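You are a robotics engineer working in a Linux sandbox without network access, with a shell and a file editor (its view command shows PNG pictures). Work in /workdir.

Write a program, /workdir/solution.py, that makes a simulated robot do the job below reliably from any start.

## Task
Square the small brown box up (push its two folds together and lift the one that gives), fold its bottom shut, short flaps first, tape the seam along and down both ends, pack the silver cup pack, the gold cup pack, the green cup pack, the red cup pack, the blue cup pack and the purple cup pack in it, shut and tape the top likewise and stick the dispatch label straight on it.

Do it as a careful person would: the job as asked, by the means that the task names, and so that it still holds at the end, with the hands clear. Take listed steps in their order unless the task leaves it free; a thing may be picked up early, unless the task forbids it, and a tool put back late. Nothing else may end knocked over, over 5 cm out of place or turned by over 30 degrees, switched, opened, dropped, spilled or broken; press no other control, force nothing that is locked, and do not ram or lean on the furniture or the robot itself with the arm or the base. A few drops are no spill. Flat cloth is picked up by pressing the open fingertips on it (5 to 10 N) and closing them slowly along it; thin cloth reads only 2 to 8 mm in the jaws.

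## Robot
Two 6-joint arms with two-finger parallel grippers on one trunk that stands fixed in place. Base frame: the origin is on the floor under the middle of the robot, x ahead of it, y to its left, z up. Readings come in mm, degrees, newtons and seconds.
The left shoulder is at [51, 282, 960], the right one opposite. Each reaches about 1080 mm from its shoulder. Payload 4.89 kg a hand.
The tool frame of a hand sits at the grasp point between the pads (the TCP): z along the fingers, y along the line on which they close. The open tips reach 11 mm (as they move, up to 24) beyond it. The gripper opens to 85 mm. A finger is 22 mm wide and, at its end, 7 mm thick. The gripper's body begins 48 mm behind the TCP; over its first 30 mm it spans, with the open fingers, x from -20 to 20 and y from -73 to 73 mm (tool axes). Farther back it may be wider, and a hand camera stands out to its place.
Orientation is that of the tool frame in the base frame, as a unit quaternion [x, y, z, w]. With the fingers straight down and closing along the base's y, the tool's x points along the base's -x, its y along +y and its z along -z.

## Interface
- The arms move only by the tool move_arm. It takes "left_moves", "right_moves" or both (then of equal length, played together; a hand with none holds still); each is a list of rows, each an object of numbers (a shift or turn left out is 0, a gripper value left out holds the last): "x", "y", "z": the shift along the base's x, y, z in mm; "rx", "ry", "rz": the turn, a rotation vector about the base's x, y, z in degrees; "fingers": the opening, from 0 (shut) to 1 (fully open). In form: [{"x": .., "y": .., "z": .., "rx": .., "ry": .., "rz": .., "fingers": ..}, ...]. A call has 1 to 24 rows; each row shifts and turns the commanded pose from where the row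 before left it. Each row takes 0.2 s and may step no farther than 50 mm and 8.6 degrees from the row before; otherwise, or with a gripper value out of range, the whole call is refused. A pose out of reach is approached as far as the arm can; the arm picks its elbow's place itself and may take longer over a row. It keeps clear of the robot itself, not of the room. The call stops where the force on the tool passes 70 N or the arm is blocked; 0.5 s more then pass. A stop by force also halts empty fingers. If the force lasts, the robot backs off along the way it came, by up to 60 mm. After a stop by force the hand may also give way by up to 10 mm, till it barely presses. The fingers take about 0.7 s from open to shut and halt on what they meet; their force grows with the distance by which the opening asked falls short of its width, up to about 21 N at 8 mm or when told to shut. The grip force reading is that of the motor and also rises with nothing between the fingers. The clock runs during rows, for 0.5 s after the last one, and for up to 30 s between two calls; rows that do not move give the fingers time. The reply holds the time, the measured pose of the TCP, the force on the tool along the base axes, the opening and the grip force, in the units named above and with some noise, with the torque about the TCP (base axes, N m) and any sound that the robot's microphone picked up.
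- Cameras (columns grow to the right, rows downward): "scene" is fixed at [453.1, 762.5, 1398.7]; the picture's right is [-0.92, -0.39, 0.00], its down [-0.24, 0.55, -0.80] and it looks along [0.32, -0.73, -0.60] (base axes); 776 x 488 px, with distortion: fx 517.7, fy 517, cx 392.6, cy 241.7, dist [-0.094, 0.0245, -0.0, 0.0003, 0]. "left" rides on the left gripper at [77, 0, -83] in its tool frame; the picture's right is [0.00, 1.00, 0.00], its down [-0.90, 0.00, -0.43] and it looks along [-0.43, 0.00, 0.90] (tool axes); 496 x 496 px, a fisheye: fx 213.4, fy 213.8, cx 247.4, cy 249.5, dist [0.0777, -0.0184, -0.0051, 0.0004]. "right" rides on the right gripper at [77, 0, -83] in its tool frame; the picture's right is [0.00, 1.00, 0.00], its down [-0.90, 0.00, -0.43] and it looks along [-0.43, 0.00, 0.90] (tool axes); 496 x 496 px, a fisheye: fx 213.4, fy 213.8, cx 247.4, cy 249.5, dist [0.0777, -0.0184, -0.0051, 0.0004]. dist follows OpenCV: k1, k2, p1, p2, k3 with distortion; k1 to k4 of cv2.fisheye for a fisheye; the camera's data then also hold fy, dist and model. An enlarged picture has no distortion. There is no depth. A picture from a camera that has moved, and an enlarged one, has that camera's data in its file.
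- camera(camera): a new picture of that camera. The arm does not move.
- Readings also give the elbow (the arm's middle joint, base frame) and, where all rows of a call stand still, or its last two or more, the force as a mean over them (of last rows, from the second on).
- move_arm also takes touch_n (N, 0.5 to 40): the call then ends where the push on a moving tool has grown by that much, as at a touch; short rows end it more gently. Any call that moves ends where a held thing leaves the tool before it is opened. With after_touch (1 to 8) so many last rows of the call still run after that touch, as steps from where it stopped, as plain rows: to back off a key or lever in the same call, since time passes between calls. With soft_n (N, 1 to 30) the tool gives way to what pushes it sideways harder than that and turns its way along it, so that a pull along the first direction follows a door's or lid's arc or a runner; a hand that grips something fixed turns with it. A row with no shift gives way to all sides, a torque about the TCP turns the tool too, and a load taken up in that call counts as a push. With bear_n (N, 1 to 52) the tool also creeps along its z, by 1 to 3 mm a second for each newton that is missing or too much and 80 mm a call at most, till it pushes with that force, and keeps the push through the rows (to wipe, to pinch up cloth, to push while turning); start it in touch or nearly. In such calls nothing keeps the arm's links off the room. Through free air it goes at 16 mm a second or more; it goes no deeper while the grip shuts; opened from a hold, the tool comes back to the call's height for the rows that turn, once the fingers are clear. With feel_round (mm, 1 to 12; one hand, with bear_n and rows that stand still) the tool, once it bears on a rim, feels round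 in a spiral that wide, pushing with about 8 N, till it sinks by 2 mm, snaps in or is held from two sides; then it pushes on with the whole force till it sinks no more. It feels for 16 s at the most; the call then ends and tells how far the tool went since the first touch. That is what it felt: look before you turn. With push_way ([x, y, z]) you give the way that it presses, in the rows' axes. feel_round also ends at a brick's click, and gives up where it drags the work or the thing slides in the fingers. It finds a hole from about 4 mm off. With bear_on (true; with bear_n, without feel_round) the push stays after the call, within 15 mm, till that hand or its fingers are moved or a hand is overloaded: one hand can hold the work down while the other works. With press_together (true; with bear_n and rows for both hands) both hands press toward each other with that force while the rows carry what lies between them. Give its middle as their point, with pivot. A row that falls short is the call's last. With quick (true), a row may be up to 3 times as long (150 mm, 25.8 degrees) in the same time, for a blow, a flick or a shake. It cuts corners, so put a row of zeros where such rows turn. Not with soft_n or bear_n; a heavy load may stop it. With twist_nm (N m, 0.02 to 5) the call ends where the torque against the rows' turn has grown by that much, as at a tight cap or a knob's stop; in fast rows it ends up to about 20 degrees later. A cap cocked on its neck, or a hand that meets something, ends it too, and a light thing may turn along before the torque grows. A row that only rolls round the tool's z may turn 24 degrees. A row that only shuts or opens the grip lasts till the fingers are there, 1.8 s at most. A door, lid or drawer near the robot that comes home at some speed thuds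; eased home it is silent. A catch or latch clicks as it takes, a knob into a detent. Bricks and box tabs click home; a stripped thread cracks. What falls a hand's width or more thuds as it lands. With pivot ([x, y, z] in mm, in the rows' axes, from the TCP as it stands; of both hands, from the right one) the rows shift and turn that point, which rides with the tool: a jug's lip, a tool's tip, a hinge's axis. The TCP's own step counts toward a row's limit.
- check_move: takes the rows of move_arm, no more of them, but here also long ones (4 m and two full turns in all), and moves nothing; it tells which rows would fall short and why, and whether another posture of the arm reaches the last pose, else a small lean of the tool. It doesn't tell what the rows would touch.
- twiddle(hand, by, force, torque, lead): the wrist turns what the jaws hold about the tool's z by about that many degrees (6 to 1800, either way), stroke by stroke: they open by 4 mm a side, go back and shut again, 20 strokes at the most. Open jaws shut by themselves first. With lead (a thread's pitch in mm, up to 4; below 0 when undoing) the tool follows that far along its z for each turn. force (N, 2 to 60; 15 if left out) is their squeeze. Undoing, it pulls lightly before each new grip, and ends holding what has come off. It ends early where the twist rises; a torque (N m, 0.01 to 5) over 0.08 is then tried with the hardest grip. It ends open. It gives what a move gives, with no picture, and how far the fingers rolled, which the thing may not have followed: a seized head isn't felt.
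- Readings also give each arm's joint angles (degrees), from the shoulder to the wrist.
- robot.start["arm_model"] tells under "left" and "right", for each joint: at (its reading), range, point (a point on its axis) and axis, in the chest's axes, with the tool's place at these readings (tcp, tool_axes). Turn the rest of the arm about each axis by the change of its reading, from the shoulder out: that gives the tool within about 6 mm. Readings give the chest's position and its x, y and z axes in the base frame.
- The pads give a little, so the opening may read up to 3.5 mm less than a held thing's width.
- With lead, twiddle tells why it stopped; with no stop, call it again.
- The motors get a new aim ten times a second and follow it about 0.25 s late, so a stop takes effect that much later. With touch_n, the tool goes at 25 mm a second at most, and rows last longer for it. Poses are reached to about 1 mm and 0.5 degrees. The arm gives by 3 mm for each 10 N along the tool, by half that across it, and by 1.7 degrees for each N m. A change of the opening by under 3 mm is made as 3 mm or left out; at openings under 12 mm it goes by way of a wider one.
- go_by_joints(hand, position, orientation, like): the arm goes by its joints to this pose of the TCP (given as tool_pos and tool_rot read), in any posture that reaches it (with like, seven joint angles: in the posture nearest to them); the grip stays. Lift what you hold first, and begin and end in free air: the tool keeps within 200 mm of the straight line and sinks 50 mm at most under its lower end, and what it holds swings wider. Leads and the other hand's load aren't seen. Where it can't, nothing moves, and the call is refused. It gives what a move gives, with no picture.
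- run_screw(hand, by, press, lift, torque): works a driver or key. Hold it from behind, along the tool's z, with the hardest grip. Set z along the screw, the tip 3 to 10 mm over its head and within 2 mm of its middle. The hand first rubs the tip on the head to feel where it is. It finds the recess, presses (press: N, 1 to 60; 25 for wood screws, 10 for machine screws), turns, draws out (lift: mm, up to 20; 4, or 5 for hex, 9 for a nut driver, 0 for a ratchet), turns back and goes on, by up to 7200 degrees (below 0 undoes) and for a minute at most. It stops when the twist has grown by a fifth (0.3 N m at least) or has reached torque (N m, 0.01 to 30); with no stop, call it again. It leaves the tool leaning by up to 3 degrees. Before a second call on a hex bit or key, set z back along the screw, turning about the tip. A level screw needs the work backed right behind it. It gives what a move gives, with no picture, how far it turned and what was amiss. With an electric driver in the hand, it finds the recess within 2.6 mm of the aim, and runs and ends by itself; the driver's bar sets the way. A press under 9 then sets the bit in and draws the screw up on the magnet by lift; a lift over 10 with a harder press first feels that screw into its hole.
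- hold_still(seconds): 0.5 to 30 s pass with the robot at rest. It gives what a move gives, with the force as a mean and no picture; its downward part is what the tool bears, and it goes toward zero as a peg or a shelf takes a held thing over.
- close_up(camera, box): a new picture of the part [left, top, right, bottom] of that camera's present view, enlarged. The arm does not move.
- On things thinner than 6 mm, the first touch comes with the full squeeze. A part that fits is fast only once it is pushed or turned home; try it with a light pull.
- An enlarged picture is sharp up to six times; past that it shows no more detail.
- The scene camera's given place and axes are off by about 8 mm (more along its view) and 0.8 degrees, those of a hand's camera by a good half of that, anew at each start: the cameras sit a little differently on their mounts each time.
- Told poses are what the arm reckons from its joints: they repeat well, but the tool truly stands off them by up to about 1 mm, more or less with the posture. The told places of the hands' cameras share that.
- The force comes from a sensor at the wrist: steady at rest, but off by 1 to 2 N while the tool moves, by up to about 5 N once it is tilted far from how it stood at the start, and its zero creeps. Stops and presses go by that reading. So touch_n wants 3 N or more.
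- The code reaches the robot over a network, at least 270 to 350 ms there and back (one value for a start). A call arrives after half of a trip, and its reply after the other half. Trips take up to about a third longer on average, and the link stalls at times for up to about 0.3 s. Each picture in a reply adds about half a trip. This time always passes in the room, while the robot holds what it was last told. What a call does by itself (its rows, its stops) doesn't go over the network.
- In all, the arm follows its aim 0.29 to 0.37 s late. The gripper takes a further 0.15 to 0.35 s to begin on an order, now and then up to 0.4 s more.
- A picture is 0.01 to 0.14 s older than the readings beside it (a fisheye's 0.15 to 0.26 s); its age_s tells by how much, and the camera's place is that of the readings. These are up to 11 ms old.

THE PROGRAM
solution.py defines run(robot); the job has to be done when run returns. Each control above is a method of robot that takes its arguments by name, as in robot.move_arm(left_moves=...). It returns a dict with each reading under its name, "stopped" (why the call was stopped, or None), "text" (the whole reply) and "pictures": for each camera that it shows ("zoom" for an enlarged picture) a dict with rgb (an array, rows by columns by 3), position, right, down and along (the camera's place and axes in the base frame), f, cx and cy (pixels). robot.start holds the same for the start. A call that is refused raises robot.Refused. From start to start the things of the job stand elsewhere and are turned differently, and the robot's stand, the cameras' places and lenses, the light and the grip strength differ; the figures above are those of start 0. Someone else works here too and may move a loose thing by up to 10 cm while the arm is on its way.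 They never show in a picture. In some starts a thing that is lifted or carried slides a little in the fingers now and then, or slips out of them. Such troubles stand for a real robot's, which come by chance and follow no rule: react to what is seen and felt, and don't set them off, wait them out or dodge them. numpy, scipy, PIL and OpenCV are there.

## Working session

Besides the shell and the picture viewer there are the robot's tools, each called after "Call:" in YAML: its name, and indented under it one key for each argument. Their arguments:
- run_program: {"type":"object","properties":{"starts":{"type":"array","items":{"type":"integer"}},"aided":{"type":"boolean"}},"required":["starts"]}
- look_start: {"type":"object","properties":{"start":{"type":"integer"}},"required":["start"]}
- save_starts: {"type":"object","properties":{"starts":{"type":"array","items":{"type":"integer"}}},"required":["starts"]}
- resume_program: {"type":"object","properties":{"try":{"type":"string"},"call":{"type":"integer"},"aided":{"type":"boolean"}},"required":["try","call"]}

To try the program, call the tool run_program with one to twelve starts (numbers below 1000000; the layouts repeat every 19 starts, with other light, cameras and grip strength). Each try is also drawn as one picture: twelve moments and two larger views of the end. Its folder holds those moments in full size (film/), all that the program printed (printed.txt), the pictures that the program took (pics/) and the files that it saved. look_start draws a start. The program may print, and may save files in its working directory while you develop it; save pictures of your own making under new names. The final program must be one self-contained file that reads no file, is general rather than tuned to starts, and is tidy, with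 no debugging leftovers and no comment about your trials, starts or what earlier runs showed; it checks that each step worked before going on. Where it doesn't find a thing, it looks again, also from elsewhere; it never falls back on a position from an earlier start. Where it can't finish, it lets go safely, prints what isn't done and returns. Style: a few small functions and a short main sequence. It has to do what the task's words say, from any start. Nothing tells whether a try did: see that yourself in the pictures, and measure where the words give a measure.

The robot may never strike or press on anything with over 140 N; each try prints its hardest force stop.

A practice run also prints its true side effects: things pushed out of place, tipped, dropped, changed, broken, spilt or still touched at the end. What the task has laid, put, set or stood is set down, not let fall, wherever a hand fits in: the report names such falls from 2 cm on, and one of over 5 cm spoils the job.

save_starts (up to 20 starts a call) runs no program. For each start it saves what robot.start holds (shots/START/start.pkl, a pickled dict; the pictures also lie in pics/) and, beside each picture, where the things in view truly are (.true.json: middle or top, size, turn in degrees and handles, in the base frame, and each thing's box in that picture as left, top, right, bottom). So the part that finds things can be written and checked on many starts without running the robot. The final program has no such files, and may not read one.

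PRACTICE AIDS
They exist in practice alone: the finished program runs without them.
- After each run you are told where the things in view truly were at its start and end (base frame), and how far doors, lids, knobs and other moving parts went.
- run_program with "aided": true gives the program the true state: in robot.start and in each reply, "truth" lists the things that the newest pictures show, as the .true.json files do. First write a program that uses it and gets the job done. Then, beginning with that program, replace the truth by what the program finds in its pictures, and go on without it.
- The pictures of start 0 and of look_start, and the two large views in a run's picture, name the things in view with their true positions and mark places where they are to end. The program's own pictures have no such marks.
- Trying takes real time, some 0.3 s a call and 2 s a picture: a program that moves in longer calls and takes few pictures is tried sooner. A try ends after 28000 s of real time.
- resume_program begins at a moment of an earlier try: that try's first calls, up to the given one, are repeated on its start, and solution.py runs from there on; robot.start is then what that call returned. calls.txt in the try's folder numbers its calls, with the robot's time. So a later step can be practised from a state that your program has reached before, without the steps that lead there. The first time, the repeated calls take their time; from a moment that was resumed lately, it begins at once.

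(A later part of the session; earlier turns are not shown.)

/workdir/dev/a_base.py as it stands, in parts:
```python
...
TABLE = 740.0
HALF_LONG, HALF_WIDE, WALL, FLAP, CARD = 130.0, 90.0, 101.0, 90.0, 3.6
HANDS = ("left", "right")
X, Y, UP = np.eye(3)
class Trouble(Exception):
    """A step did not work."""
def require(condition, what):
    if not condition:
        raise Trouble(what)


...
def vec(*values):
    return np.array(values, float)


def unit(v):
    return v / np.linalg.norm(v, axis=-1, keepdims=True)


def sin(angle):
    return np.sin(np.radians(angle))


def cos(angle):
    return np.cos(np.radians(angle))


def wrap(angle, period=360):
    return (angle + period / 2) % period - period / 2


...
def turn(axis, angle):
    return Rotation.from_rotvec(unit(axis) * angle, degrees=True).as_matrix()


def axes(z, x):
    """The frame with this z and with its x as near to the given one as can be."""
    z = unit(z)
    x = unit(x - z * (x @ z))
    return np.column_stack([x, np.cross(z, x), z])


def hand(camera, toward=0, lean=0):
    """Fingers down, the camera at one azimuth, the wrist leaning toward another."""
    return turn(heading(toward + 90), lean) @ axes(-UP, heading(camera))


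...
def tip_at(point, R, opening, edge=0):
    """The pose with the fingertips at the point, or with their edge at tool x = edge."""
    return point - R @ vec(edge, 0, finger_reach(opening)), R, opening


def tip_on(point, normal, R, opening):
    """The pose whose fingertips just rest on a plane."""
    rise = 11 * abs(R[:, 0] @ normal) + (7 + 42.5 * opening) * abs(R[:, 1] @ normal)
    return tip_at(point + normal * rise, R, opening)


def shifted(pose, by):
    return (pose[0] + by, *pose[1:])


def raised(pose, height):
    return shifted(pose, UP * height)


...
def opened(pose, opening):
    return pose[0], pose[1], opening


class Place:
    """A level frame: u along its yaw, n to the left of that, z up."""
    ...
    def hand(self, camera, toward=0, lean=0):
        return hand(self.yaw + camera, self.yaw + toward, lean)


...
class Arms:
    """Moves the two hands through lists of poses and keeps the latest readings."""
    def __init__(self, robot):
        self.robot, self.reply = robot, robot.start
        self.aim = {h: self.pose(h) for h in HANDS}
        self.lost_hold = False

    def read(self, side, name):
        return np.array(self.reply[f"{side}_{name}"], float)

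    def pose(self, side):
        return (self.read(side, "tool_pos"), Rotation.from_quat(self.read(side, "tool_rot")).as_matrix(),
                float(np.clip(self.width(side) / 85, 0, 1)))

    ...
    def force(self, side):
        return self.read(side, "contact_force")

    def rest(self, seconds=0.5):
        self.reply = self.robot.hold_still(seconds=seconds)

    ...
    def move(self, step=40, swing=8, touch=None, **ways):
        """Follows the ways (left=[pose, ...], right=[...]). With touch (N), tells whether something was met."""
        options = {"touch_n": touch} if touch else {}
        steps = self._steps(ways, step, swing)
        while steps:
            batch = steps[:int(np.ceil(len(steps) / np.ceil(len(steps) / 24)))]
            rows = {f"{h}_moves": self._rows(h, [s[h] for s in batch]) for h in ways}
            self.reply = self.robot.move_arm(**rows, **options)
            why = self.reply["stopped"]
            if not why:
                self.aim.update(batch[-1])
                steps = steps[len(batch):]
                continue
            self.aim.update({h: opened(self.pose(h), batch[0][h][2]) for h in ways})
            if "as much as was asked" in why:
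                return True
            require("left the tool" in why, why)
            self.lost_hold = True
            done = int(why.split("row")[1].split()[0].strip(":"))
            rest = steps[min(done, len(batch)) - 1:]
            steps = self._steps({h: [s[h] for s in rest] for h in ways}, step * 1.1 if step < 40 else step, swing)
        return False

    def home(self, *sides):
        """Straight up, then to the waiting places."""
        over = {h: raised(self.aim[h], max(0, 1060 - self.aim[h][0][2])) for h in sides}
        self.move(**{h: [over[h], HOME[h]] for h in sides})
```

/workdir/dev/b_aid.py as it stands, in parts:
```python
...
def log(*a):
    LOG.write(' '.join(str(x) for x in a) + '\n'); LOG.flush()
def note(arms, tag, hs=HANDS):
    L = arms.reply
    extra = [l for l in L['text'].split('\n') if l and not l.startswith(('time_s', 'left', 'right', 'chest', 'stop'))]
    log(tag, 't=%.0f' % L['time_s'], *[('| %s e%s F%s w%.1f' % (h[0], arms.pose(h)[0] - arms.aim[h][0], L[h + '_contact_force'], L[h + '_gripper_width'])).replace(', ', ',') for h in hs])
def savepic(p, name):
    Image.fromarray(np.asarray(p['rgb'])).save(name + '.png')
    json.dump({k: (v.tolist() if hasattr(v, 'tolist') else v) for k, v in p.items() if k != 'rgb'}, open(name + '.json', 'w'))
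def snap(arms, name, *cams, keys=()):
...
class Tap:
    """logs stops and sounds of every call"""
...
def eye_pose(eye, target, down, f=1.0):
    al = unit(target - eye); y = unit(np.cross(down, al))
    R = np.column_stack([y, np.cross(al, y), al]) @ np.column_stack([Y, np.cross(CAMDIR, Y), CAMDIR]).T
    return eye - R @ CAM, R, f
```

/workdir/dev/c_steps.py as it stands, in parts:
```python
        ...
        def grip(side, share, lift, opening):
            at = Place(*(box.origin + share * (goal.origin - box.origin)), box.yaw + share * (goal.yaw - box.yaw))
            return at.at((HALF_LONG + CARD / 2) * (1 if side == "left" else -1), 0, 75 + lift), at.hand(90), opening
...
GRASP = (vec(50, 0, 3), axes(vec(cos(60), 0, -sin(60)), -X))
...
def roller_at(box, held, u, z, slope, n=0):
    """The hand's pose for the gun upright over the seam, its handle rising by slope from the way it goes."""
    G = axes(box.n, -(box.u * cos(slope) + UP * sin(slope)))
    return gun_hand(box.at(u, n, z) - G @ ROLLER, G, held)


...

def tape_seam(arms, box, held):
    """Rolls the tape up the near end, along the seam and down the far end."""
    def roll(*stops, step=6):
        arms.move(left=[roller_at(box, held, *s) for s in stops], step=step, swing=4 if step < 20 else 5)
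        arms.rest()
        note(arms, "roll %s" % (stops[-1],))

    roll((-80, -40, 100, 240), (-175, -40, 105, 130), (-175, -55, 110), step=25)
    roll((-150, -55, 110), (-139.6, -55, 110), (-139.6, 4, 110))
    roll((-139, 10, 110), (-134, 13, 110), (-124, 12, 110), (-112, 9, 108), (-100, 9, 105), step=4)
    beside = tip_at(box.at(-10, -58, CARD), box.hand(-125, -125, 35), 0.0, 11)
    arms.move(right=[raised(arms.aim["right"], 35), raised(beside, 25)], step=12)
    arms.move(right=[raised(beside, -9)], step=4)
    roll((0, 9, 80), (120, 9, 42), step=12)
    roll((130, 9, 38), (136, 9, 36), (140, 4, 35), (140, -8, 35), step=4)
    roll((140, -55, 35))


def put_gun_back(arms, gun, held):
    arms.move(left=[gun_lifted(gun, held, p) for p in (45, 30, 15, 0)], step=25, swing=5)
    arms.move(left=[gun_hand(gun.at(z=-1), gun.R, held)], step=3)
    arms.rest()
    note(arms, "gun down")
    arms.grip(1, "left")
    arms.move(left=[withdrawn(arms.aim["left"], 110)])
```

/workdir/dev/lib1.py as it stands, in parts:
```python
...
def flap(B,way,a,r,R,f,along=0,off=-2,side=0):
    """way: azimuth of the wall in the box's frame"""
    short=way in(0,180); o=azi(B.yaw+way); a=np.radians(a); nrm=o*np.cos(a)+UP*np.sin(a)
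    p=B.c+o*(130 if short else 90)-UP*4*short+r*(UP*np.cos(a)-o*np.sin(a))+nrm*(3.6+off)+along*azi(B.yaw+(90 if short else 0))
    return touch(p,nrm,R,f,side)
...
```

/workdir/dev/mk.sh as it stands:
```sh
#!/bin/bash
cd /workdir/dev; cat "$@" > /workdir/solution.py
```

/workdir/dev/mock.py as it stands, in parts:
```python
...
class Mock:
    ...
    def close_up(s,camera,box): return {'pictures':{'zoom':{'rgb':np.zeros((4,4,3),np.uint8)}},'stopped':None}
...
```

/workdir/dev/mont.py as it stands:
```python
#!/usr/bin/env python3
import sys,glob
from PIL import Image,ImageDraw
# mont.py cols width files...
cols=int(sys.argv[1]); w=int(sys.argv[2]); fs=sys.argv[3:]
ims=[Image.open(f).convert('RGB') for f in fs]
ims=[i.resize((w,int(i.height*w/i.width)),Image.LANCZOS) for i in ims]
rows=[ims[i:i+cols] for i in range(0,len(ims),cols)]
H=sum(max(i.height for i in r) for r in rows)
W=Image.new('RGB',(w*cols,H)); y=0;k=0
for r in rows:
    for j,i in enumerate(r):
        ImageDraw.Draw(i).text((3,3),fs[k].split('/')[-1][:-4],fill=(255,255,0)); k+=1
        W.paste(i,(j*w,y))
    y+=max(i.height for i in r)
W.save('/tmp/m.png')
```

View /tmp/m.png

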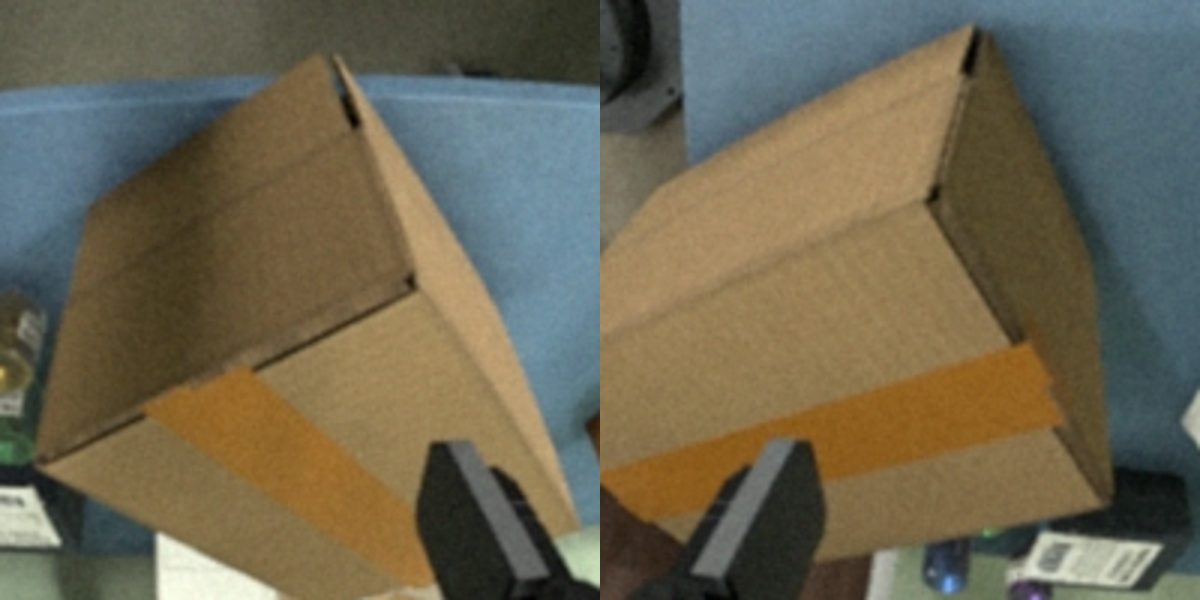

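```bash
cd /workdir/dev
./py - <<'E'
s=open('c_steps.py').read()
i=s.index('def tape_seam'); j=s.index('def put_gun_back')
s=s[:i]+'''def feel(arms, side, free, guess, force):
    """From a free pose toward the guess and on till the hand pushes with the force; tells how much farther that was."""
    way = unit(guess[0] - free[0])
    arms.move(**{side: [free]}, step=6, swing=4)
    arms.rest()
    zero, farther = arms.force(side), -3.0
    for _ in range(8):
        arms.move(**{side: [shifted(guess, farther * way)]}, step=4)
        arms.rest()
        push = (zero - arms.force(side)) @ way
        log("   feel", round(farther, 1), round(push, 1))
        if abs(push - force) < 1:
            return farther
        farther += np.clip(0.7 * (force - push), -3, 3)
    raise Trouble("the box is not where it was seen")


def tape_seam(arms, box, held):
    """Rolls the tape up the near end, along the seam and down the far end."""
    def at(*stop):
        return roller_at(box, held, *stop)

    def roll(*stops, step=6):
        arms.move(left=[at(*s) for s in stops], step=step, swing=4 if step < 20 else 5)
        arms.rest()
        note(arms, "roll %s" % (np.round(stops[-1], 1),), ["left"])

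    roll((-80, -40, 100, 240), (-175, -40, 105, 130), (-175, -55, 110), step=25)
    near = feel(arms, "left", at(-158, -55, 110), at(-139, -55, 110), 4.5)
    roll((near - 139, -4, 110), (near - 140, 10, 110), (near - 135, 17, 110), step=4)
    top = 9 - feel(arms, "left", at(-122, 21, 108), at(-122, 9, 108), 4.5)
    roll((-100, top, 105))
    beside = tip_at(box.at(-10, -58, CARD), box.hand(-125, -125, 35), 0.0, 11)
    arms.move(right=[raised(arms.aim["right"], 35), raised(beside, 25)], step=12)
    arms.move(right=[raised(beside, -9)], step=4)
    roll((0, top, 80), (120, top, 42), step=12)
    roll((131, top, 38), (142, top, 36), (150, 2, 35), step=4)
    far = 140 - feel(arms, "left", at(151, -14, 35), at(140, -14, 35), 4.5)
    roll((far, -70, 35))
    return far


'''+s[j:]
open('c_steps.py','w').write(s)
E
cat > m4.py <<'E'

def inspect(arms, work):
    arms.home('left', 'right')
    arms.move(left=[eye_pose(work.at(-300, 60, 110), work.at(-130, 0, -10), UP)])
    r = arms.robot.close_up(camera='left', box=[150, 150, 350, 350]); savepic(r['pictures']['zoom'], 'near')
    arms.home('left')
    arms.move(left=[eye_pose(work.at(270, 150, 130), work.at(130, 0, -10), UP)])
    r = arms.robot.close_up(camera='left', box=[150, 150, 350, 350]); savepic(r['pictures']['zoom'], 'far')
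    arms.home('left')

MOCK_START={'left':roller_at(Place(705,150,932,36),GRASP,-175,-55,110)[:2],'right':([731,92,960],hand(-89,-89,35))}
def run(robot):
    arms = Arms(Tap(robot)); arms.aim['left'] = opened(arms.aim['left'], 0)
    arms.aim['right'] = raised(opened(arms.aim['right'], 1), -6.6)
    work = Place(705, 150, 932, 36); gun = Place(694, 541, 769, -10)
    far = tape_seam(arms, work, GRASP)
    def roll(*stops, step=3):
        arms.move(left=[roller_at(work, GRASP, *s) for s in stops], step=step, swing=3)
        arms.rest()
        note(arms, "roll %s" % (stops[-1],), ['left'])
    roll((far + 1, -70, 46))
    roll((far + 2, -69, 52))
    roll((far + 2, -68, 56))
    roll((far + 20, -68, 56))
    roll((far + 50, -60, 56), step=6)
    roll((far + 42, -60, 56), step=6)
    arms.move(left=[roller_at(work, GRASP, 190, 40, 80)], step=10)
    arms.move(left=[roller_at(work, GRASP, 150, 40, 85, 100), roller_at(work, GRASP, 20, 0, 85, 260)], step=20, swing=5)
    put_gun_back(arms, gun, GRASP)
    snap(arms, 'k', 'left', keys=['gun'])
    inspect(arms, work)
E
sed 's/raise Trouble("the box is not where it was seen")/return 0/' c_steps.py > /tmp/c_mock.py; ./mk.sh a_base.py b_aid.py /tmp/c_mock.py m4.py; ./py mock.py | tail -4;./py mock.py | grep SHORT; ./mk.sh a_base.py b_aid.py c_steps.py m4.py
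```

```text
51 l p[ 531   53 1010] q[ 34  11 108 140 113  47] step8 s5=0.92 clear 49 Lpalm/Rf1
52 l p[ 600  400 1100] q[-12   5  92  96  90 -27] step9 s5=0.92 clear 44 Lpalm/Rf1
53 l p[ 822  323 1029] q[ -12   41   53   83   62 -111] step8 s5=0.88 clear 70 Lw3/fore
54 l p[ 600  400 1100] q[-12   5  92  96  90 -27] step8 s5=0.88 clear 70 Lw3/fore
```

Call:
resume_program:
  try: "020_start20"
  call: 69
  aided: true

```text
start 20: the program ran to its end; ended at 300 s after 68 calls; force stops 0; side effects: none; picture: runs/023_start20/film.png
truly, at the start (base frame, mm): small brown box middle [765.0, 290.0, 742.0], turned -90.0 degrees; silver cup pack middle [615.0, -101.0, 774.0], turned -43.0 degrees; small brown box inside top [720.0, 290.0, 833.0], turned -90.0 degrees; gold cup pack middle [734.0, -74.0, 774.0], turned -174.0 degrees; green cup pack middle [830.0, -95.0, 774.0], turned -81.0 degrees; red cup pack middle [652.0, -217.0, 774.0], turned -124.0 degrees; blue cup pack middle [813.0, -228.0, 774.0], turned 87.0 degrees; purple cup pack middle [910.0, -250.0, 774.0], turned -121.0 degrees; dispatch label middle [940.0, -130.0, 815.0], turned -90.0 degrees; small brown box back bottom flap middle [669.0, 110.0, 752.0], turned to 0.0 degrees (shut 90.0, open 0.0); small brown box front bottom flap middle [669.0, 290.0, 742.0], turned to 0.0 degrees (shut 90.0, open 0.0); small brown box left bottom flap middle [673.0, 330.0, 749.0], turned to 0.0 degrees (shut 90.0, open 0.0); small brown box right bottom flap middle [673.0, 70.0, 745.0], turned to -0.0 degrees (shut 90.0, open 0.0); small brown box back wall middle [765.0, 110.0, 752.0], turned to 178.0 degrees (shut 90.0, open 0.0); label feeder middle [966.0, -130.0, 777.0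], turned -90.0 degrees; small brown box left wall middle [765.0, 330.0, 749.0], turned to 2.0 degrees (shut 90.0, open 0.0)
truly, at the end (base frame, mm): small brown box middle [649.0, 223.0, 881.0], turned -143.0 degrees; silver cup pack middle [615.0, -101.0, 774.0], turned -43.0 degrees; small brown box inside top [705.0, 150.0, 926.0], turned -143.0 degrees; gold cup pack middle [734.0, -74.0, 774.0], turned -174.0 degrees; green cup pack middle [830.0, -95.0, 774.0], turned -81.0 degrees; red cup pack middle [652.0, -217.0, 774.0], turned -124.0 degrees; blue cup pack middle [813.0, -228.0, 774.0], turned 87.0 degrees; purple cup pack middle [910.0, -250.0, 774.0], turned -121.0 degrees; dispatch label middle [940.0, -130.0, 815.0], turned -90.0 degrees; small brown box front bottom flap middle [677.0, 186.0, 932.0], turned to 90.2 degrees (shut 90.0, open 0.0); small brown box right bottom flap middle [634.0, 96.0, 926.0], turned to 92.4 degrees (shut 90.0, open 0.0); small brown box right wall middle [597.0, 69.0, 881.0], turned to 88.5 degrees (shut 90.0, open 0.0); small brown box left bottom flap middle [771.0, 201.0, 926.0], turned to 93.0 degrees (shut 90.0, open 0.0); small brown box back bottom flap middle [729.0, 110.0, 932.0], turned to 90.3 degrees (shut 90.0, open 0.0); small brown box left wall middle [808.0, 227.0, 881.0], turned to 88.5 degrees (shut 90.0, open 0.0); small brown box back wall middle [756.0, 73.0, 881.0], turned to 91.5 degrees (shut 90.0, open 0.0)
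truly, parts that move: small brown box back bottom flap turns from 90 (shut) to 0 (open) degrees: 0 at the start, 0 to 90.4 on the way, 90.3 at the end; small brown box front bottom flap turns from 90 (shut) to 0 (open) degrees: 0 at the start, 0 to 90.4 on the way, 90.2 at the end; small brown box left bottom flap turns from 90 (shut) to 0 (open) degrees: 0 at the start, 0 to 155.2 on the way, 93 at the end; small brown box right bottom flap turns from 90 (shut) to 0 (open) degrees: -0 at the start, -0 to 154.3 on the way, 92.4 at the end; small brown box back wall turns from 90 (shut) to 0 (open) degrees: 178 at the start, 89.6 to 178 on the way, 91.5 at the end; small brown box left wall turns from 90 (shut) to 0 (open) degrees: 2 at the start, 2 to 90.4 on the way, 88.5 at the end; small brown box right wall turns from 90 (shut) to 0 (open) degrees: 90.4 at the start, 88.4 to 90.4 on the way, 88.5 at the end; small brown box right top flap turns from 90 (shut) to 0 (open) degrees: 0 at the start, 0 to 0 on the way, 0 at the end
```

```bash
cd /workdir/runs/023*; cut -c1-200 log.txt; ../../dev/mont.py 2 500 near.png far.png
```

```text
roll [-175  -55  110] t=165 | l e[ 1.  -0.8  0.1] F[1.1,-0.8,-3.7] w22.0
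   feel -3.0 2.0
   feel -1.3 3.1
   feel -0.3 3.7
roll [-135.3   17.   110. ] t=182 | l e[ 0.7 -0.7 -0.4] F[1.7,-0.7,-3.6] w22.0
   feel -3.0 2.7
   ! move_arm 189.9 heard: rip
   feel -1.7 5.4
   ! move_arm 193.3 heard: rip
roll [-100.    10.7  105. ] t=195 | l e[0.9 0.4 0.3] F[1.1,-1.7,2.6] w22.0
   ! move_arm 196.5 stopped in row 3 (right hand): the held thing left the tool; the commanded pose is now the
   ! move_arm 206.5 heard: rip, rip, rip
   ! move_arm 211.2 heard: rip, rip
roll [120.   10.7  42. ] t=213 | l e[-0.1 -0.9  0.3] F[3.5,-0.6,-2.3] w22.0
roll [150   2  35] t=218 | l e[ 0.6 -0.3 -0.2] F[3.4,-0.7,-3.1] w22.0
   feel -3.0 0.0
   feel 0.0 2.0
   feel 1.7 3.2
   ! move_arm 229.4 heard: rip
   feel 2.6 4.1
   ! move_arm 233.6 heard: rip
roll [137.4 -70.   35. ] t=235 | l e[1.5 0.9 0.4] F[6.4,1.1,-2.3] w22.0
roll (np.float64(138.3544588335218), -70, 46) t=240 | l e[2.2 1.3 0.2] F[7.7,2.1,-2.1] w22.0
roll (np.float64(139.3544588335218), -69, 52) t=243 | l e[2.8 2.5 2.8] F[12.8,6.2,2.5] w22.0
roll (np.float64(139.3544588335218), -68, 56) t=247 | l e[3.6 3.5 4.9] F[14.8,8.3,5.0] w22.3
roll (np.float64(157.3544588335218), -68, 56) t=250 | l e[ 1.2 -0.  -0. ] F[2.4,-0.5,-3.7] w22.3
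roll (np.float64(187.3544588335218), -60, 56) t=254 | l e[ 0.7 -0.6 -0.2] F[3.0,-0.9,-3.4] w22.3
roll (np.float64(179.3544588335218), -60, 56) t=256 | l e[ 0.9 -0.5  0.1] F[3.0,-0.2,-3.3] w22.3
   ! move_arm 264.5 heard: snap
gun down t=277 | l e[-1.4 -0.6  1.7] F[0.8,-1.1,2.6] w22.0 | r e[-0.5 -0.5  6.5] F[-5.4,-5.3,15.9] w0.0
   k bbf=90.3 btf=0.9 bw=91.5 fbf=90.2 lbf=93.0 ltf=-0.0 lw=88.5 rbf=92.4 rtf=0.0 rw=88.5 | in [704.0, 150.0, 926.0] -143.0 | front [649.0, 223.0, 881.0] -143.0 90
    T red tape gun {'centre': [788.0, 540.0, 769.0], 'size': [307.0, 125.0, 58.0], 'yaw': -11.0, 'tilt': 0, 'handles': [[693.0, 541.0, 769.0]]}
```

View /tmp/m.png

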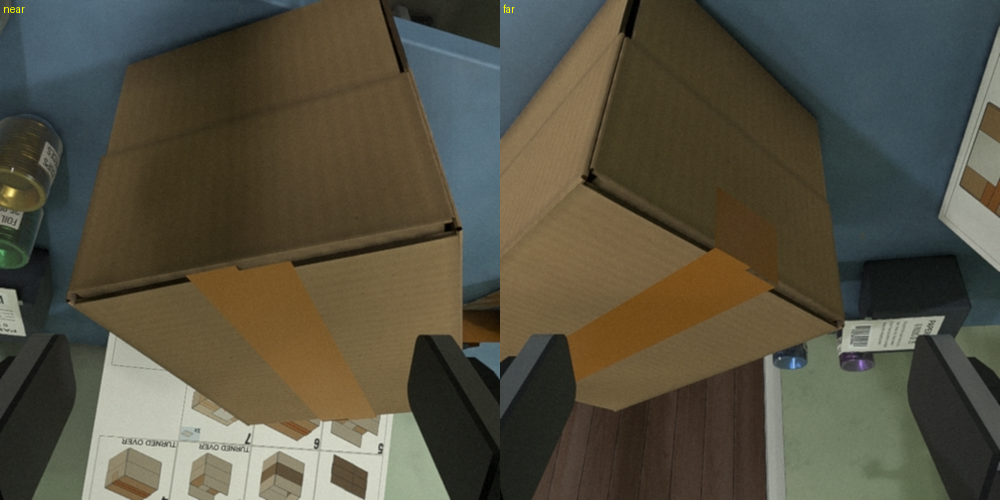

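```bash
cd /workdir/runs/023*; sed -n '105,126p' calls.txt | tr '\n' ';'; ls film; ../../dev/mont.py 3 420 film/0[6-8]*.png
```

```text
105 228.2 s hold_still;106 229.4 s move_arm;107 230.7 s hold_still;108 233.6 s move_arm;109 234.9 s hold_still;110 238.3 s move_arm;111 239.6 s hold_still;112 242.0 s move_arm;113 243.3 s hold_still;114 245.5 s move_arm;115 246.8 s hold_still;116 249.0 s move_arm;117 250.3 s hold_still;118 252.4 s move_arm;119 253.8 s hold_still;120 255.1 s move_arm;121 256.4 s hold_still;122 260.2 s move_arm;123 264.5 s move_arm;124 269.0 s move_arm;125 273.6 s move_arm;126 275.7 s move_arm;00_91s.png
01_110s.png
02_119s.png
03_133s.png
04_150s.png
05_168s.png
06_181s.png
07_202s.png
08_224s.png
09_252s.png
10_269s.png
11_300s.png
```

```bash
cd /workdir/dev
sed -i 's/, 4\.5)/, 7)/; s/roll((far, -70, 35))/roll((far, -56, 35))/' c_steps.py
./py - <<'E'
s=open('m4.py').read()
i=s.index("    roll((far + 1"); j=s.index("    arms.move(left=[roller_at(work, GRASP, 190, 40, 80)]")
s=s[:i]+'''    def blade(b, z=-56, press=0):
        return (far + max(0, 23 * sin(b) - 9 * cos(b) - 11) + 2 - press, z + (21.7 - 9 * sin(b) - 23 * cos(b)) * (b > 47), b)
    for b in (47, 55, 60, 65, 70, 75):
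        roll(blade(b))
    roll(blade(75, press=3))
    roll(blade(75, press=-5))
    roll(blade(75, press=-5, z=-62))
    roll(blade(75, press=-15, z=-62))
    roll(blade(75, press=-30, z=-62))
'''+s[j:]
s=s.replace("% (stops[-1],)","% (np.round(stops[-1],1),)")
open('m4.py','w').write(s)
E
./mk.sh a_base.py b_aid.py c_steps.py m4.py
```

```text
(no output)
```

Call:
resume_program:
  try: "020_start20"
  call: 69
  aided: true

```text
start 20: the program ran to its end; ended at 325 s after 88 calls; force stops 0; side effects: none; picture: runs/024_start20/film.png
truly, at the start (base frame, mm): small brown box middle [765.0, 290.0, 742.0], turned -90.0 degrees; silver cup pack middle [615.0, -101.0, 774.0], turned -43.0 degrees; small brown box inside top [720.0, 290.0, 833.0], turned -90.0 degrees; gold cup pack middle [734.0, -74.0, 774.0], turned -174.0 degrees; green cup pack middle [830.0, -95.0, 774.0], turned -81.0 degrees; red cup pack middle [652.0, -217.0, 774.0], turned -124.0 degrees; blue cup pack middle [813.0, -228.0, 774.0], turned 87.0 degrees; purple cup pack middle [910.0, -250.0, 774.0], turned -121.0 degrees; dispatch label middle [940.0, -130.0, 815.0], turned -90.0 degrees; small brown box back bottom flap middle [669.0, 110.0, 752.0], turned to 0.0 degrees (shut 90.0, open 0.0); small brown box front bottom flap middle [669.0, 290.0, 742.0], turned to 0.0 degrees (shut 90.0, open 0.0); small brown box left bottom flap middle [673.0, 330.0, 749.0], turned to 0.0 degrees (shut 90.0, open 0.0); small brown box right bottom flap middle [673.0, 70.0, 745.0], turned to -0.0 degrees (shut 90.0, open 0.0); small brown box back wall middle [765.0, 110.0, 752.0], turned to 178.0 degrees (shut 90.0, open 0.0); label feeder middle [966.0, -130.0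, 777.0], turned -90.0 degrees; small brown box left wall middle [765.0, 330.0, 749.0], turned to 2.0 degrees (shut 90.0, open 0.0)
truly, at the end (base frame, mm): small brown box middle [650.0, 223.0, 881.0], turned -143.0 degrees; silver cup pack middle [615.0, -101.0, 774.0], turned -43.0 degrees; small brown box inside top [705.0, 150.0, 926.0], turned -143.0 degrees; gold cup pack middle [734.0, -74.0, 774.0], turned -174.0 degrees; green cup pack middle [830.0, -95.0, 774.0], turned -81.0 degrees; red cup pack middle [652.0, -217.0, 774.0], turned -124.0 degrees; blue cup pack middle [813.0, -228.0, 774.0], turned 87.0 degrees; purple cup pack middle [910.0, -250.0, 774.0], turned -121.0 degrees; dispatch label middle [940.0, -130.0, 815.0], turned -90.0 degrees; small brown box front bottom flap middle [678.0, 187.0, 932.0], turned to 90.3 degrees (shut 90.0, open 0.0); small brown box right bottom flap middle [635.0, 96.0, 926.0], turned to 92.4 degrees (shut 90.0, open 0.0); small brown box right wall middle [598.0, 70.0, 881.0], turned to 88.7 degrees (shut 90.0, open 0.0); small brown box left bottom flap middle [772.0, 200.0, 926.0], turned to 93.0 degrees (shut 90.0, open 0.0); small brown box back bottom flap middle [729.0, 110.0, 932.0], turned to 90.3 degrees (shut 90.0, open 0.0); small brown box left wall middle [810.0, 227.0, 881.0], turned to 88.7 degrees (shut 90.0, open 0.0); small brown box back wall middle [757.0, 73.0, 881.0], turned to 91.3 degrees (shut 90.0, open 0.0)
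truly, parts that move: small brown box back bottom flap turns from 90 (shut) to 0 (open) degrees: 0 at the start, 0 to 90.3 on the way, 90.3 at the end; small brown box front bottom flap turns from 90 (shut) to 0 (open) degrees: 0 at the start, 0 to 90.4 on the way, 90.3 at the end; small brown box left bottom flap turns from 90 (shut) to 0 (open) degrees: 0 at the start, 0 to 93 on the way, 93 at the end; small brown box right bottom flap turns from 90 (shut) to 0 (open) degrees: -0 at the start, -0 to 92.4 on the way, 92.4 at the end; small brown box back wall turns from 90 (shut) to 0 (open) degrees: 178 at the start, 91.3 to 178 on the way, 91.3 at the end; small brown box left wall turns from 90 (shut) to 0 (open) degrees: 2 at the start, 2 to 88.7 on the way, 88.7 at the end; small brown box left top flap turns from 90 (shut) to 0 (open) degrees: -0 at the start, -0 to -0 on the way, -0 at the end; small brown box front top flap turns from 90 (shut) to 0 (open) degrees: 0.5 at the start, 0.3 to 0.5 on the way, 0.3 at the end
```

```bash
cd /workdir/runs/024*; cut -c1-160 log.txt; ../../dev/mont.py 2 400 near.png far.png
```

```text
roll [-175  -55  110] t=165 | l e[ 1.  -0.8  0.1] F[1.1,-0.8,-3.7] w22.0
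   feel -3.0 2.0
   feel 0.0 3.8
   feel 2.3 4.9
   feel 3.7 5.4
   feel 4.8 5.7
   feel 5.7 6.3
   ! move_arm 188.6 heard: rip, rip
roll [-129.3   17.   110. ] t=190 | l e[ 0.6 -0.6 -0.8] F[1.4,-0.8,-3.5] w22.0
   feel -3.0 3.0
   ! move_arm 196.8 heard: rip
   feel -0.2 7.3
   ! move_arm 200.3 heard: rip
roll [-100.     9.2  105. ] t=202 | l e[0.9 0.4 1.6] F[1.2,-1.5,3.7] w22.0
   ! move_arm 203.4 stopped in row 3 (right hand): the held thing left the tool; the commanded pose is now the
   ! move_arm 213.4 heard: rip, rip, rip
   ! move_arm 218.0 heard: rip, rip
roll [120.    9.2  42. ] t=219 | l e[-0.5 -0.1  1.2] F[3.6,-1.0,-0.8] w22.0
roll [150   2  35] t=224 | l e[0.5 0.1 0.7] F[3.6,-0.7,-3.3] w22.0
   feel -3.0 -0.6
   feel 0.0 1.3
   ! move_arm 233.7 heard: rip
   feel 3.0 3.5
   feel 5.4 5.2
   feel 6.7 5.1
   ! move_arm 241.0 heard: rip
   feel 8.0 6.8
   ! move_arm 244.7 heard: rip
roll [132. -56.  35.] t=246 | l e[1.9 2.1 1.8] F[9.4,2.6,-2.1] w22.3
   ! move_arm 249.5 heard: snap
roll [134. -56.  47.] t=251 | l e[1.6 1.3 0.8] F[7.4,2.5,-3.1] w22.3
roll [136.6 -54.9  55. ] t=255 | l e[1.8 2.6 3.1] F[10.0,3.4,0.1] w22.3
roll [138.4 -53.6  60. ] t=258 | l e[2.2 3.6 3.3] F[10.2,4.2,1.9] w22.3
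roll [140.  -52.2  65. ] t=262 | l e[2.3 3.5 5.4] F[10.1,5.3,3.8] w22.3
roll [141.5 -50.6  70. ] t=265 | l e[1.8 4.2 6.6] F[11.4,5.9,7.4] w22.3
roll [142.9 -48.9  75. ] t=269 | l e[2.1 4.2 7.2] F[11.3,5.4,9.7] w22.9
roll [139.9 -48.9  75. ] t=271 | l e[2.6 3.9 7.5] F[12.0,6.1,9.9] w23.2
roll [147.9 -48.9  75. ] t=274 | l e[1.3 2.1 5.1] F[6.2,1.8,5.1] w23.2
roll [147.9 -54.9  75. ] t=277 | l e[1.7 3.4 9.4] F[10.5,4.1,12.7] w23.2
roll [157.9 -54.9  75. ] t=280 | l e[1.1 2.3 3.7] F[6.3,2.0,3.4] w23.2
roll [172.9 -54.9  75. ] t=283 | l e[0.  0.8 0.6] F[1.8,-0.5,-3.6] w22.3
gun down t=303 | l e[-0.9  1.2  1.9] F[-0.3,-0.4,-2.3] w22.0 | r e[-0.7 -0.4  6.7] F[-5.4,-4.4,16.0] w0.0
   k bbf=90.3 btf=1.0 bw=91.3 fbf=90.3 ftf=0.3 lbf=93.0 ltf=-0.0 lw=88.7 rbf=92.4 | in [705.0, 150.0, 926.0] -143.0 | front [650.0, 223.0, 881.0] -143.0 90
    T red tape gun {'centre': [789.0, 541.0, 769.0], 'size': [307.0, 125.0, 58.0], 'yaw': -11.0, 'tilt': 0, 'handles': [[694.0, 542.0, 769.0]]}
```

View /tmp/m.png

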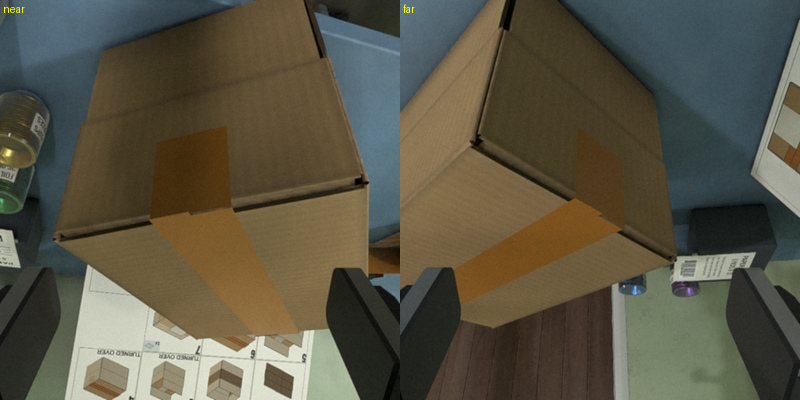

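```bash
cd /workdir/dev
tail -1 ../runs/024*/calls.txt
./py - <<'E'
s=open('a_base.py').read()
s=s.replace('''        self.lost_hold = False

''','''        self.lost_hold, self.heard = False, ""

''').replace('''            why = self.reply["stopped"]
''','''            self.heard += self.reply["text"].partition("heard:")[2].partition("\\n")[0]
            why = self.reply["stopped"]
''')
open('a_base.py','w').write(s)
s=open('c_steps.py').read()
s=s.replace("def feel(arms, side, free, guess, force):","def feel(arms, side, free, guess, force, give):").replace("np.clip(0.7 * (force - push), -3, 3)","np.clip(give * (force - push), -4, 4)")
s=s.replace("at(-139, -55, 110), 7)","at(-137, -55, 110), 7.5, 1.4)").replace("near - 139","near - 137").replace("(near - 140, 10, 110), (near - 135, 17, 110)","(near - 143, 10, 110), (near - 140, 18, 110)")
s=s.replace("at(-122, 9, 108), 7)","at(-122, 9, 108), 7.5, 0.7)").replace('140 - feel(arms, "left", at(151, -14, 35), at(140, -14, 35), 7)','135 - feel(arms, "left", at(151, -14, 35), at(135, -14, 35), 7.5, 1.3)')
s=s.replace('''    roll((far, -56, 35))
    return far
''','''    roll((far, -58, 35))
    arms.heard = ""
    for harder in (0, 2, 4):
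        roll((far - harder, -58, 35), (far + 1 - harder, -58, 50), step=3)
        if "snap" in arms.heard:
            break
    require("snap" in arms.heard, "the tape is not cut")
    roll((175, -55, 50), (185, 40, 70), step=12)
    roll((150, 45, 85, 100), (20, 0, 85, 260), step=25)
''')
s+='''

# ---------------------------------------------------------------- turning the box over

def quarter_turn(arms, box, goal, heights, offset):
    """Clamps the long walls between the hands and rolls the box away by a quarter turn.

    box and goal are the middle of its walls; heights tell how far it reaches below that before and after."""
    def clamp(share, gap=-5, lift=0):
        roll = 90 * share
        at = Place(*(box.origin + share * (goal.origin - box.origin))[:2],
                   TABLE + heights[0] * cos(roll) + heights[1] * sin(roll) + lift, box.yaw + share * (goal.yaw - box.yaw))
        R = at.R @ turn(Y, roll)
        poses = {}
        for side, sign in zip(HANDS, (1, -1)):
            out = sign * at.n
            tool = axes(R @ vec(cos(5), 0, -sin(5)) * cos(25) - out * sin(25), out)
            poses[side] = tip_on(at.origin + offset * R[:, 2] + out * (HALF_WIDE + CARD + gap), out, tool, 0.5)
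        return poses

    def go(*stops, **how):
        arms.move(**{h: [s[h] for s in stops] for h in HANDS}, **how)

    start = clamp(0, 25)
    above = {h: (start[h][0] + vec(0, 0, 1000 - start[h][0][2]), clamp(0.5)[h][1], 0.5) for h in HANDS}
    go(above, start)
    go(clamp(0), step=5)
    arms.rest()
    note(arms, "clamped")
    go(clamp(0, lift=10), step=5)
    go(*[clamp(s, lift=10) for s in np.linspace(0, 1, 10)[1:]], step=20, swing=5)
    arms.rest()
    note(arms, "rolled")
    go(clamp(1, lift=-1), step=3)
    arms.rest()
    note(arms, "down")
    go(clamp(1, 25, -1), step=8)


def turn_over(arms, box, goal):
    """From standing on its top flaps to standing on its taped bottom."""
    on_end = Place(*(box.origin + goal.origin) / 2, 15)
    quarter_turn(arms, box, on_end, (WALL / 2 + FLAP + 1, HALF_LONG + CARD), 15)
    snap(arms, "end", "scene")
    quarter_turn(arms, on_end, goal, (HALF_LONG + CARD, WALL / 2 + CARD), 20)
    arms.move(**{h: [raised(arms.aim[h], 200)] for h in HANDS})
'''
open('c_steps.py','w').write(s)
E
cat > m5.py <<'E'

YW=190
def run(robot):
    arms = Arms(Tap(robot))
    arms.home('left', 'right')
    turn_over(arms, Place(705, YW, 932, 37), Place(705, YW, 845, 36))
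    snap(arms, 'a', 'scene', 'left', 'right')
E
./mk.sh a_base.py b_aid.py c_steps.py m5.py; ./py mock.py | cut -c1-170
```

```text
157 325.2 s move_arm
1 l p[ 600  400 1100] q[-12   5  92  96  90 -27] step6 s5=1.00 r p[ 560 -120 1100] q[18 10 85 95 90 -2] step4 s5=1.00 clear 75 Lw3/fore
2 l p[606 288 898] q[  8  54 129 268 110 -86] step16 s5=0.94 r p[772  68 898] q[ 13  67  75 225  41 -93] step13 s5=0.66 clear -45 Rw2/cups
3 l p[624 264 898] q[ 12  54 124 264 114 -86] step1 s5=0.92 r p[754  92 898] q[ 15  67  76 226  43 -93] step0 s5=0.66 clear -45 Rw2/cups
4 l p[624 264 908] q[ 12  52 125 262 114 -86] step1 s5=0.92 r p[754  92 908] q[ 15  65  77 225  43 -93] step1 s5=0.69 clear -45 Rw2/cups
5 l p[657 287 970] q[ -5  13 127 184  79 -73] step6 s5=0.93 r p[750  92 970] q[ 20  41  79 156  61 -95] step5 s5=0.70 clear -18 Rw2/cups
6 l p[693 299 904] q[-11  26  98 120  65 -85] step6 s5=0.90 r p[749  90 904] q[ 20  55  46  99  65 -84] step5 s5=0.89 clear 70 Rw3/fore
7 l p[693 299 893] q[-11  26  98 122  65 -85] step0 s5=0.90 r p[749  90 893] q[ 20  56  47 100  65 -84] step0 s5=0.90 clear 70 Rw3/fore
8 l p[685 328 893] q[-14  25 100 121  65 -88] step1 s5=0.90 r p[757  61 893] q[ 18  54  49 100  65 -86] step1 s5=0.90 clear 70 Rw3/fore
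9 l p[650 318 895] q[-12  55 129 269  68 -90] step16 s5=0.91 r p[721  52 895] q[ 20  61  92 239  70 -90] step15 s5=0.86 clear -31 Rw1/cups
10 l p[658 289 895] q[ -7  55 127 267  73 -89] step1 s5=0.93 r p[714  81 895] q[ 23  62  90 237  73 -89] step1 s5=0.94 clear -31 Rw1/cups
11 l p[658 289 905] q[ -7  53 127 265  73 -89] step1 s5=0.95 r p[714  81 905] q[ 23  61  91 237  73 -89] step1 s5=0.96 clear -27 Rw1/cups
12 l p[660 288 910] q[ -5  22 129 194  79 -73] step5 s5=0.96 r p[754  94 910] q[ 20  46  80 162  61 -96] step6 s5=0.88 clear -9 Rw1/cups
13 l p[659 290 824] q[-10  27 114 149  65 -62] step5 s5=0.91 r p[786 115 824] q[  22   87    2   67   67 -105] step16 s5=0.88 SHORT 16 clear 17 Rcam/cups
14 l p[659 290 813] q[-10  29 114 150  65 -62] step0 s5=0.91 r p[786 115 813] q[  22   82    2   73   67 -105] step16 s5=0.92 SHORT 190 clear 18 Rcam/cups
15 l p[642 314 813] q[-13  27 117 150  65 -65] step1 s5=0.91 r p[804  91 813] q[  20   76   17   77   67 -107] step17 s5=0.92 SHORT 224 clear 15 Rcam/cups
16 l p[ 642  314 1013] q[-13   8 106 120  65 -65] step6 s5=0.91 r p[ 804   91 1013] q[  18  112    2  -66   64 -107] step107 s5=0.90 SHORT 919 clear -45 Rfore/table
```

```bash
cd /workdir/dev; ./py - <<'E'
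s=open('c_steps.py').read()
s=s.replace("R @ vec(cos(5), 0, -sin(5)) * cos(25) - out * sin(25)","R @ vec(cos(28), 0, -sin(28)) * cos(28) - out * sin(28)")
s=s.replace("at.origin + offset * R[:, 2] + out","at.origin + R @ offset + out")
s=s.replace("Place(*(box.origin + goal.origin) / 2, 15)","Place(*(box.origin + goal.origin) / 2, 0)")
s=s.replace("HALF_LONG + CARD), 15)","HALF_LONG + CARD), vec(-10, 0, 20))").replace("WALL / 2 + CARD), 20)","WALL / 2 + CARD), vec(-35, 0, 5))")
s=s.replace("arms.move(**{h: [raised(arms.aim[h], 200)] for h in HANDS})",'arms.move(**{h: [(arms.aim[h][0] + 170 * UP, goal.hand(way, way, 28), 0.5)] for h, way in zip(HANDS, (90, -90))})')
s+='''

# ---------------------------------------------------------------- packing

CUP_WIDE, CUP_HIGH = 52.0, 68.0
FLOOR = -WALL + 4 + 0.4
# Places (u, n, azimuth of the camera) that leave the far third of the box free for its short flap.
SLOTS = ((-91, 0, 0), (-24, 0, 0), (-56, 51, -90), (11, 51, -90), (-56, -51, 90), (11, -51, 90))


def pack_cup(arms, cup, camera, box, slot):
    """Takes the cup pack by its upper part and sets it down in the slot."""
    u, n, way = slot
    grasp = vec(*cup, TABLE + CUP_HIGH - 14), hand(camera, camera, 5), 0.9
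    arms.move(right=[raised(grasp, 110), raised(grasp, 45)])
    arms.move(right=[grasp], step=12)
    hold = (CUP_WIDE - 4) / 85
    arms.grip(hold, "right")
    note(arms, "cup", ["right"])
    place = box.at(u, n, FLOOR + CUP_HIGH - 14), box.hand(way, way, 5), hold
    clear = box.origin[2] + FLAP + CUP_HIGH + 5
    arms.move(right=[raised(opened(grasp, hold), 30)], step=12)
    over = [(vec(*pose[0][:2], clear), pose[1], hold) for pose in (grasp, place)]
    between = ((over[0][0] + over[1][0]) / 2, hand(camera + (wrap(box.yaw + way - 215) - wrap(camera - 215)) / 2), hold)
    arms.move(right=[over[0], between, over[1]], step=35)
    arms.move(right=[raised(place, 8)], step=20)
    arms.move(right=[raised(place, -1)], step=3)
    arms.rest()
    note(arms, "set", ["right"])
    arms.grip((CUP_WIDE + 7) / 85, "right")
    arms.move(right=[raised(arms.aim["right"], 50), (vec(*place[0][:2], clear - 25), place[1], arms.aim["right"][2])], step=25)
    arms.move(right=[opened(between, 0.9)])
'''
open('c_steps.py','w').write(s)
E
cat > m5.py <<'E'

YW=190
def run(robot):
    arms = Arms(Tap(robot))
    arms.home('left', 'right')
    box = Place(700, YW - 45, TABLE + CARD + WALL, 0)
    turn_over(arms, Place(705, YW, 932, 37), box)
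    arms.home('left', 'right')
    T = snap(arms, 'a', 'scene', 'left', 'right')
    if T:
        t = T['small brown box inside']; box = Place(*t['top'][:2], box.origin[2], wrap(t['yaw'], 180))
    cups = [(615, -101), (734, -74), (830, -95), (652, -217), (813, -228), (910, -250)]
    for i, (c, slot) in enumerate(zip(cups, SLOTS)):
        pack_cup(arms, c, 180 if i in (0, 3) else 270 if i < 3 else 200, box, slot)
        snap(arms, 'p%d' % i, 'right')
E
./mk.sh a_base.py b_aid.py c_steps.py m5.py; ./py mock.py | cut -c1-170 | awk 'NR<=17 || /SHORT/ || /clear -/ || /s5=0.[0-3]/'
```

```text
1 l p[ 600  400 1100] q[-12   5  92  96  90 -27] step6 s5=1.00 r p[ 560 -120 1100] q[18 10 85 95 90 -2] step4 s5=1.00 clear 75 Lw3/fore
2 l p[600 284 911] q[  4  35 138 238  99 -72] step14 s5=0.90 r p[767  63 911] q[  13   53   84  188   42 -107] step10 s5=0.66 clear 49 Lw3/fore
3 l p[618 260 911] q[  8  36 134 234 103 -70] step1 s5=0.98 r p[749  87 911] q[  15   53   85  190   43 -105] step0 s5=0.67 clear 49 Lw3/fore
4 l p[618 260 921] q[  8  34 134 233 103 -70] step1 s5=0.98 r p[749  87 921] q[  15   52   85  189   43 -105] step0 s5=0.69 clear 52 Lw3/fore
5 l p[673 282 983] q[-10  12 112 143  65 -81] step7 s5=0.90 r p[739  76 983] q[ 19  40  68 124  62 -89] step5 s5=0.71 clear 55 Lw3/fore
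6 l p[732 276 911] q[ -8  45  62  75  66 -98] step6 s5=0.88 r p[732  59 911] q[ 16  58  40  79  55 -73] step4 s5=0.82 clear 69 Rw3/fore
7 l p[732 276 900] q[ -8  45  62  76  66 -98] step0 s5=0.91 r p[732  59 900] q[ 16  58  41  80  55 -73] step0 s5=0.82 clear 69 Rw3/fore
8 l p[732 306 900] q[ -10   45   62   75   67 -100] step1 s5=0.91 r p[732  29 900] q[ 14  56  45  81  56 -75] step1 s5=0.83 clear 69 Rw3/fore
9 l p[650 306 888] q[ -19   38  133  226   45 -103] step18 s5=0.71 r p[650  29 888] q[ 25  46 110 222  85 -78] step13 s5=0.85 clear 45 Lw3/fore
10 l p[650 276 888] q[-15  39 133 228  49 -99] step1 s5=0.72 r p[650  59 888] q[ 28  47 107 219  87 -77] step1 s5=1.00 clear 44 Lw3/fore
11 l p[650 276 898] q[-15  37 133 226  49 -99] step1 s5=0.75 r p[650  59 898] q[ 28  46 107 218  87 -77] step1 s5=1.00 clear 45 Lw3/fore
12 l p[714 254 856] q[ -6  45  69  84  65 -96] step11 s5=0.77 r p[714  36 856] q[ 15  56  52  88  56 -74] step8 s5=0.83 clear 52 Lw3/fore
13 l p[714 254 845] q[ -6  46  70  85  65 -96] step0 s5=0.91 r p[714  36 845] q[ 15  56  53  90  56 -74] step0 s5=0.83 clear 57 Rpalm/cups
14 l p[714 284 845] q[ -9  46  70  84  66 -98] step1 s5=0.91 r p[714   6 845] q[ 13  54  56  90  57 -76] step1 s5=0.83 clear 50 Rpalm/cups
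15 l p[ 714  284 1015] q[ -10   23   84  102   62 -101] step5 s5=0.89 r p[ 714    6 1015] q[ 15  33  71 112  63 -73] step5 s5=0.85 clear 69 Rw3/fore
16 l p[ 600  400 1100] q[-12   5  92  96  90 -27] step8 s5=0.89 r p[ 560 -120 1100] q[18 10 85 95 90 -2] step7 s5=0.89 clear 70 Lw3/fore
17 r p[ 615 -101  839] q[ 18  30 101 136  92  18] step6 s5=1.00 clear 75 Rw3/fore
52 r p[ 711  196 1008] q[ 34  67   5  75  86 -56] step19 s5=1.00 SHORT 57 clear 74 Rw3/fore
```

```bash
cd /workdir/dev; sed -i 's/hand(camera, camera, 5)/hand(camera, camera, 10)/; s/box.hand(way, way, 5)/box.hand(way, way, 10)/; s/FLAP + CUP_HIGH + 5/FLAP + CUP_HIGH/' c_steps.py; ./mk.sh a_base.py b_aid.py c_steps.py m5.py; ./py mock.py | cut -c1-170 | awk '/SHORT/ || /clear -/ || /s5=0.[0-3]/'; sed -i 's/^YW=190/YW=150/; s/YW - 45/YW - 20/' m5.py;  ./mk.sh a_base.py b_aid.py c_steps.py m5.py
```

```text
(no output)
```

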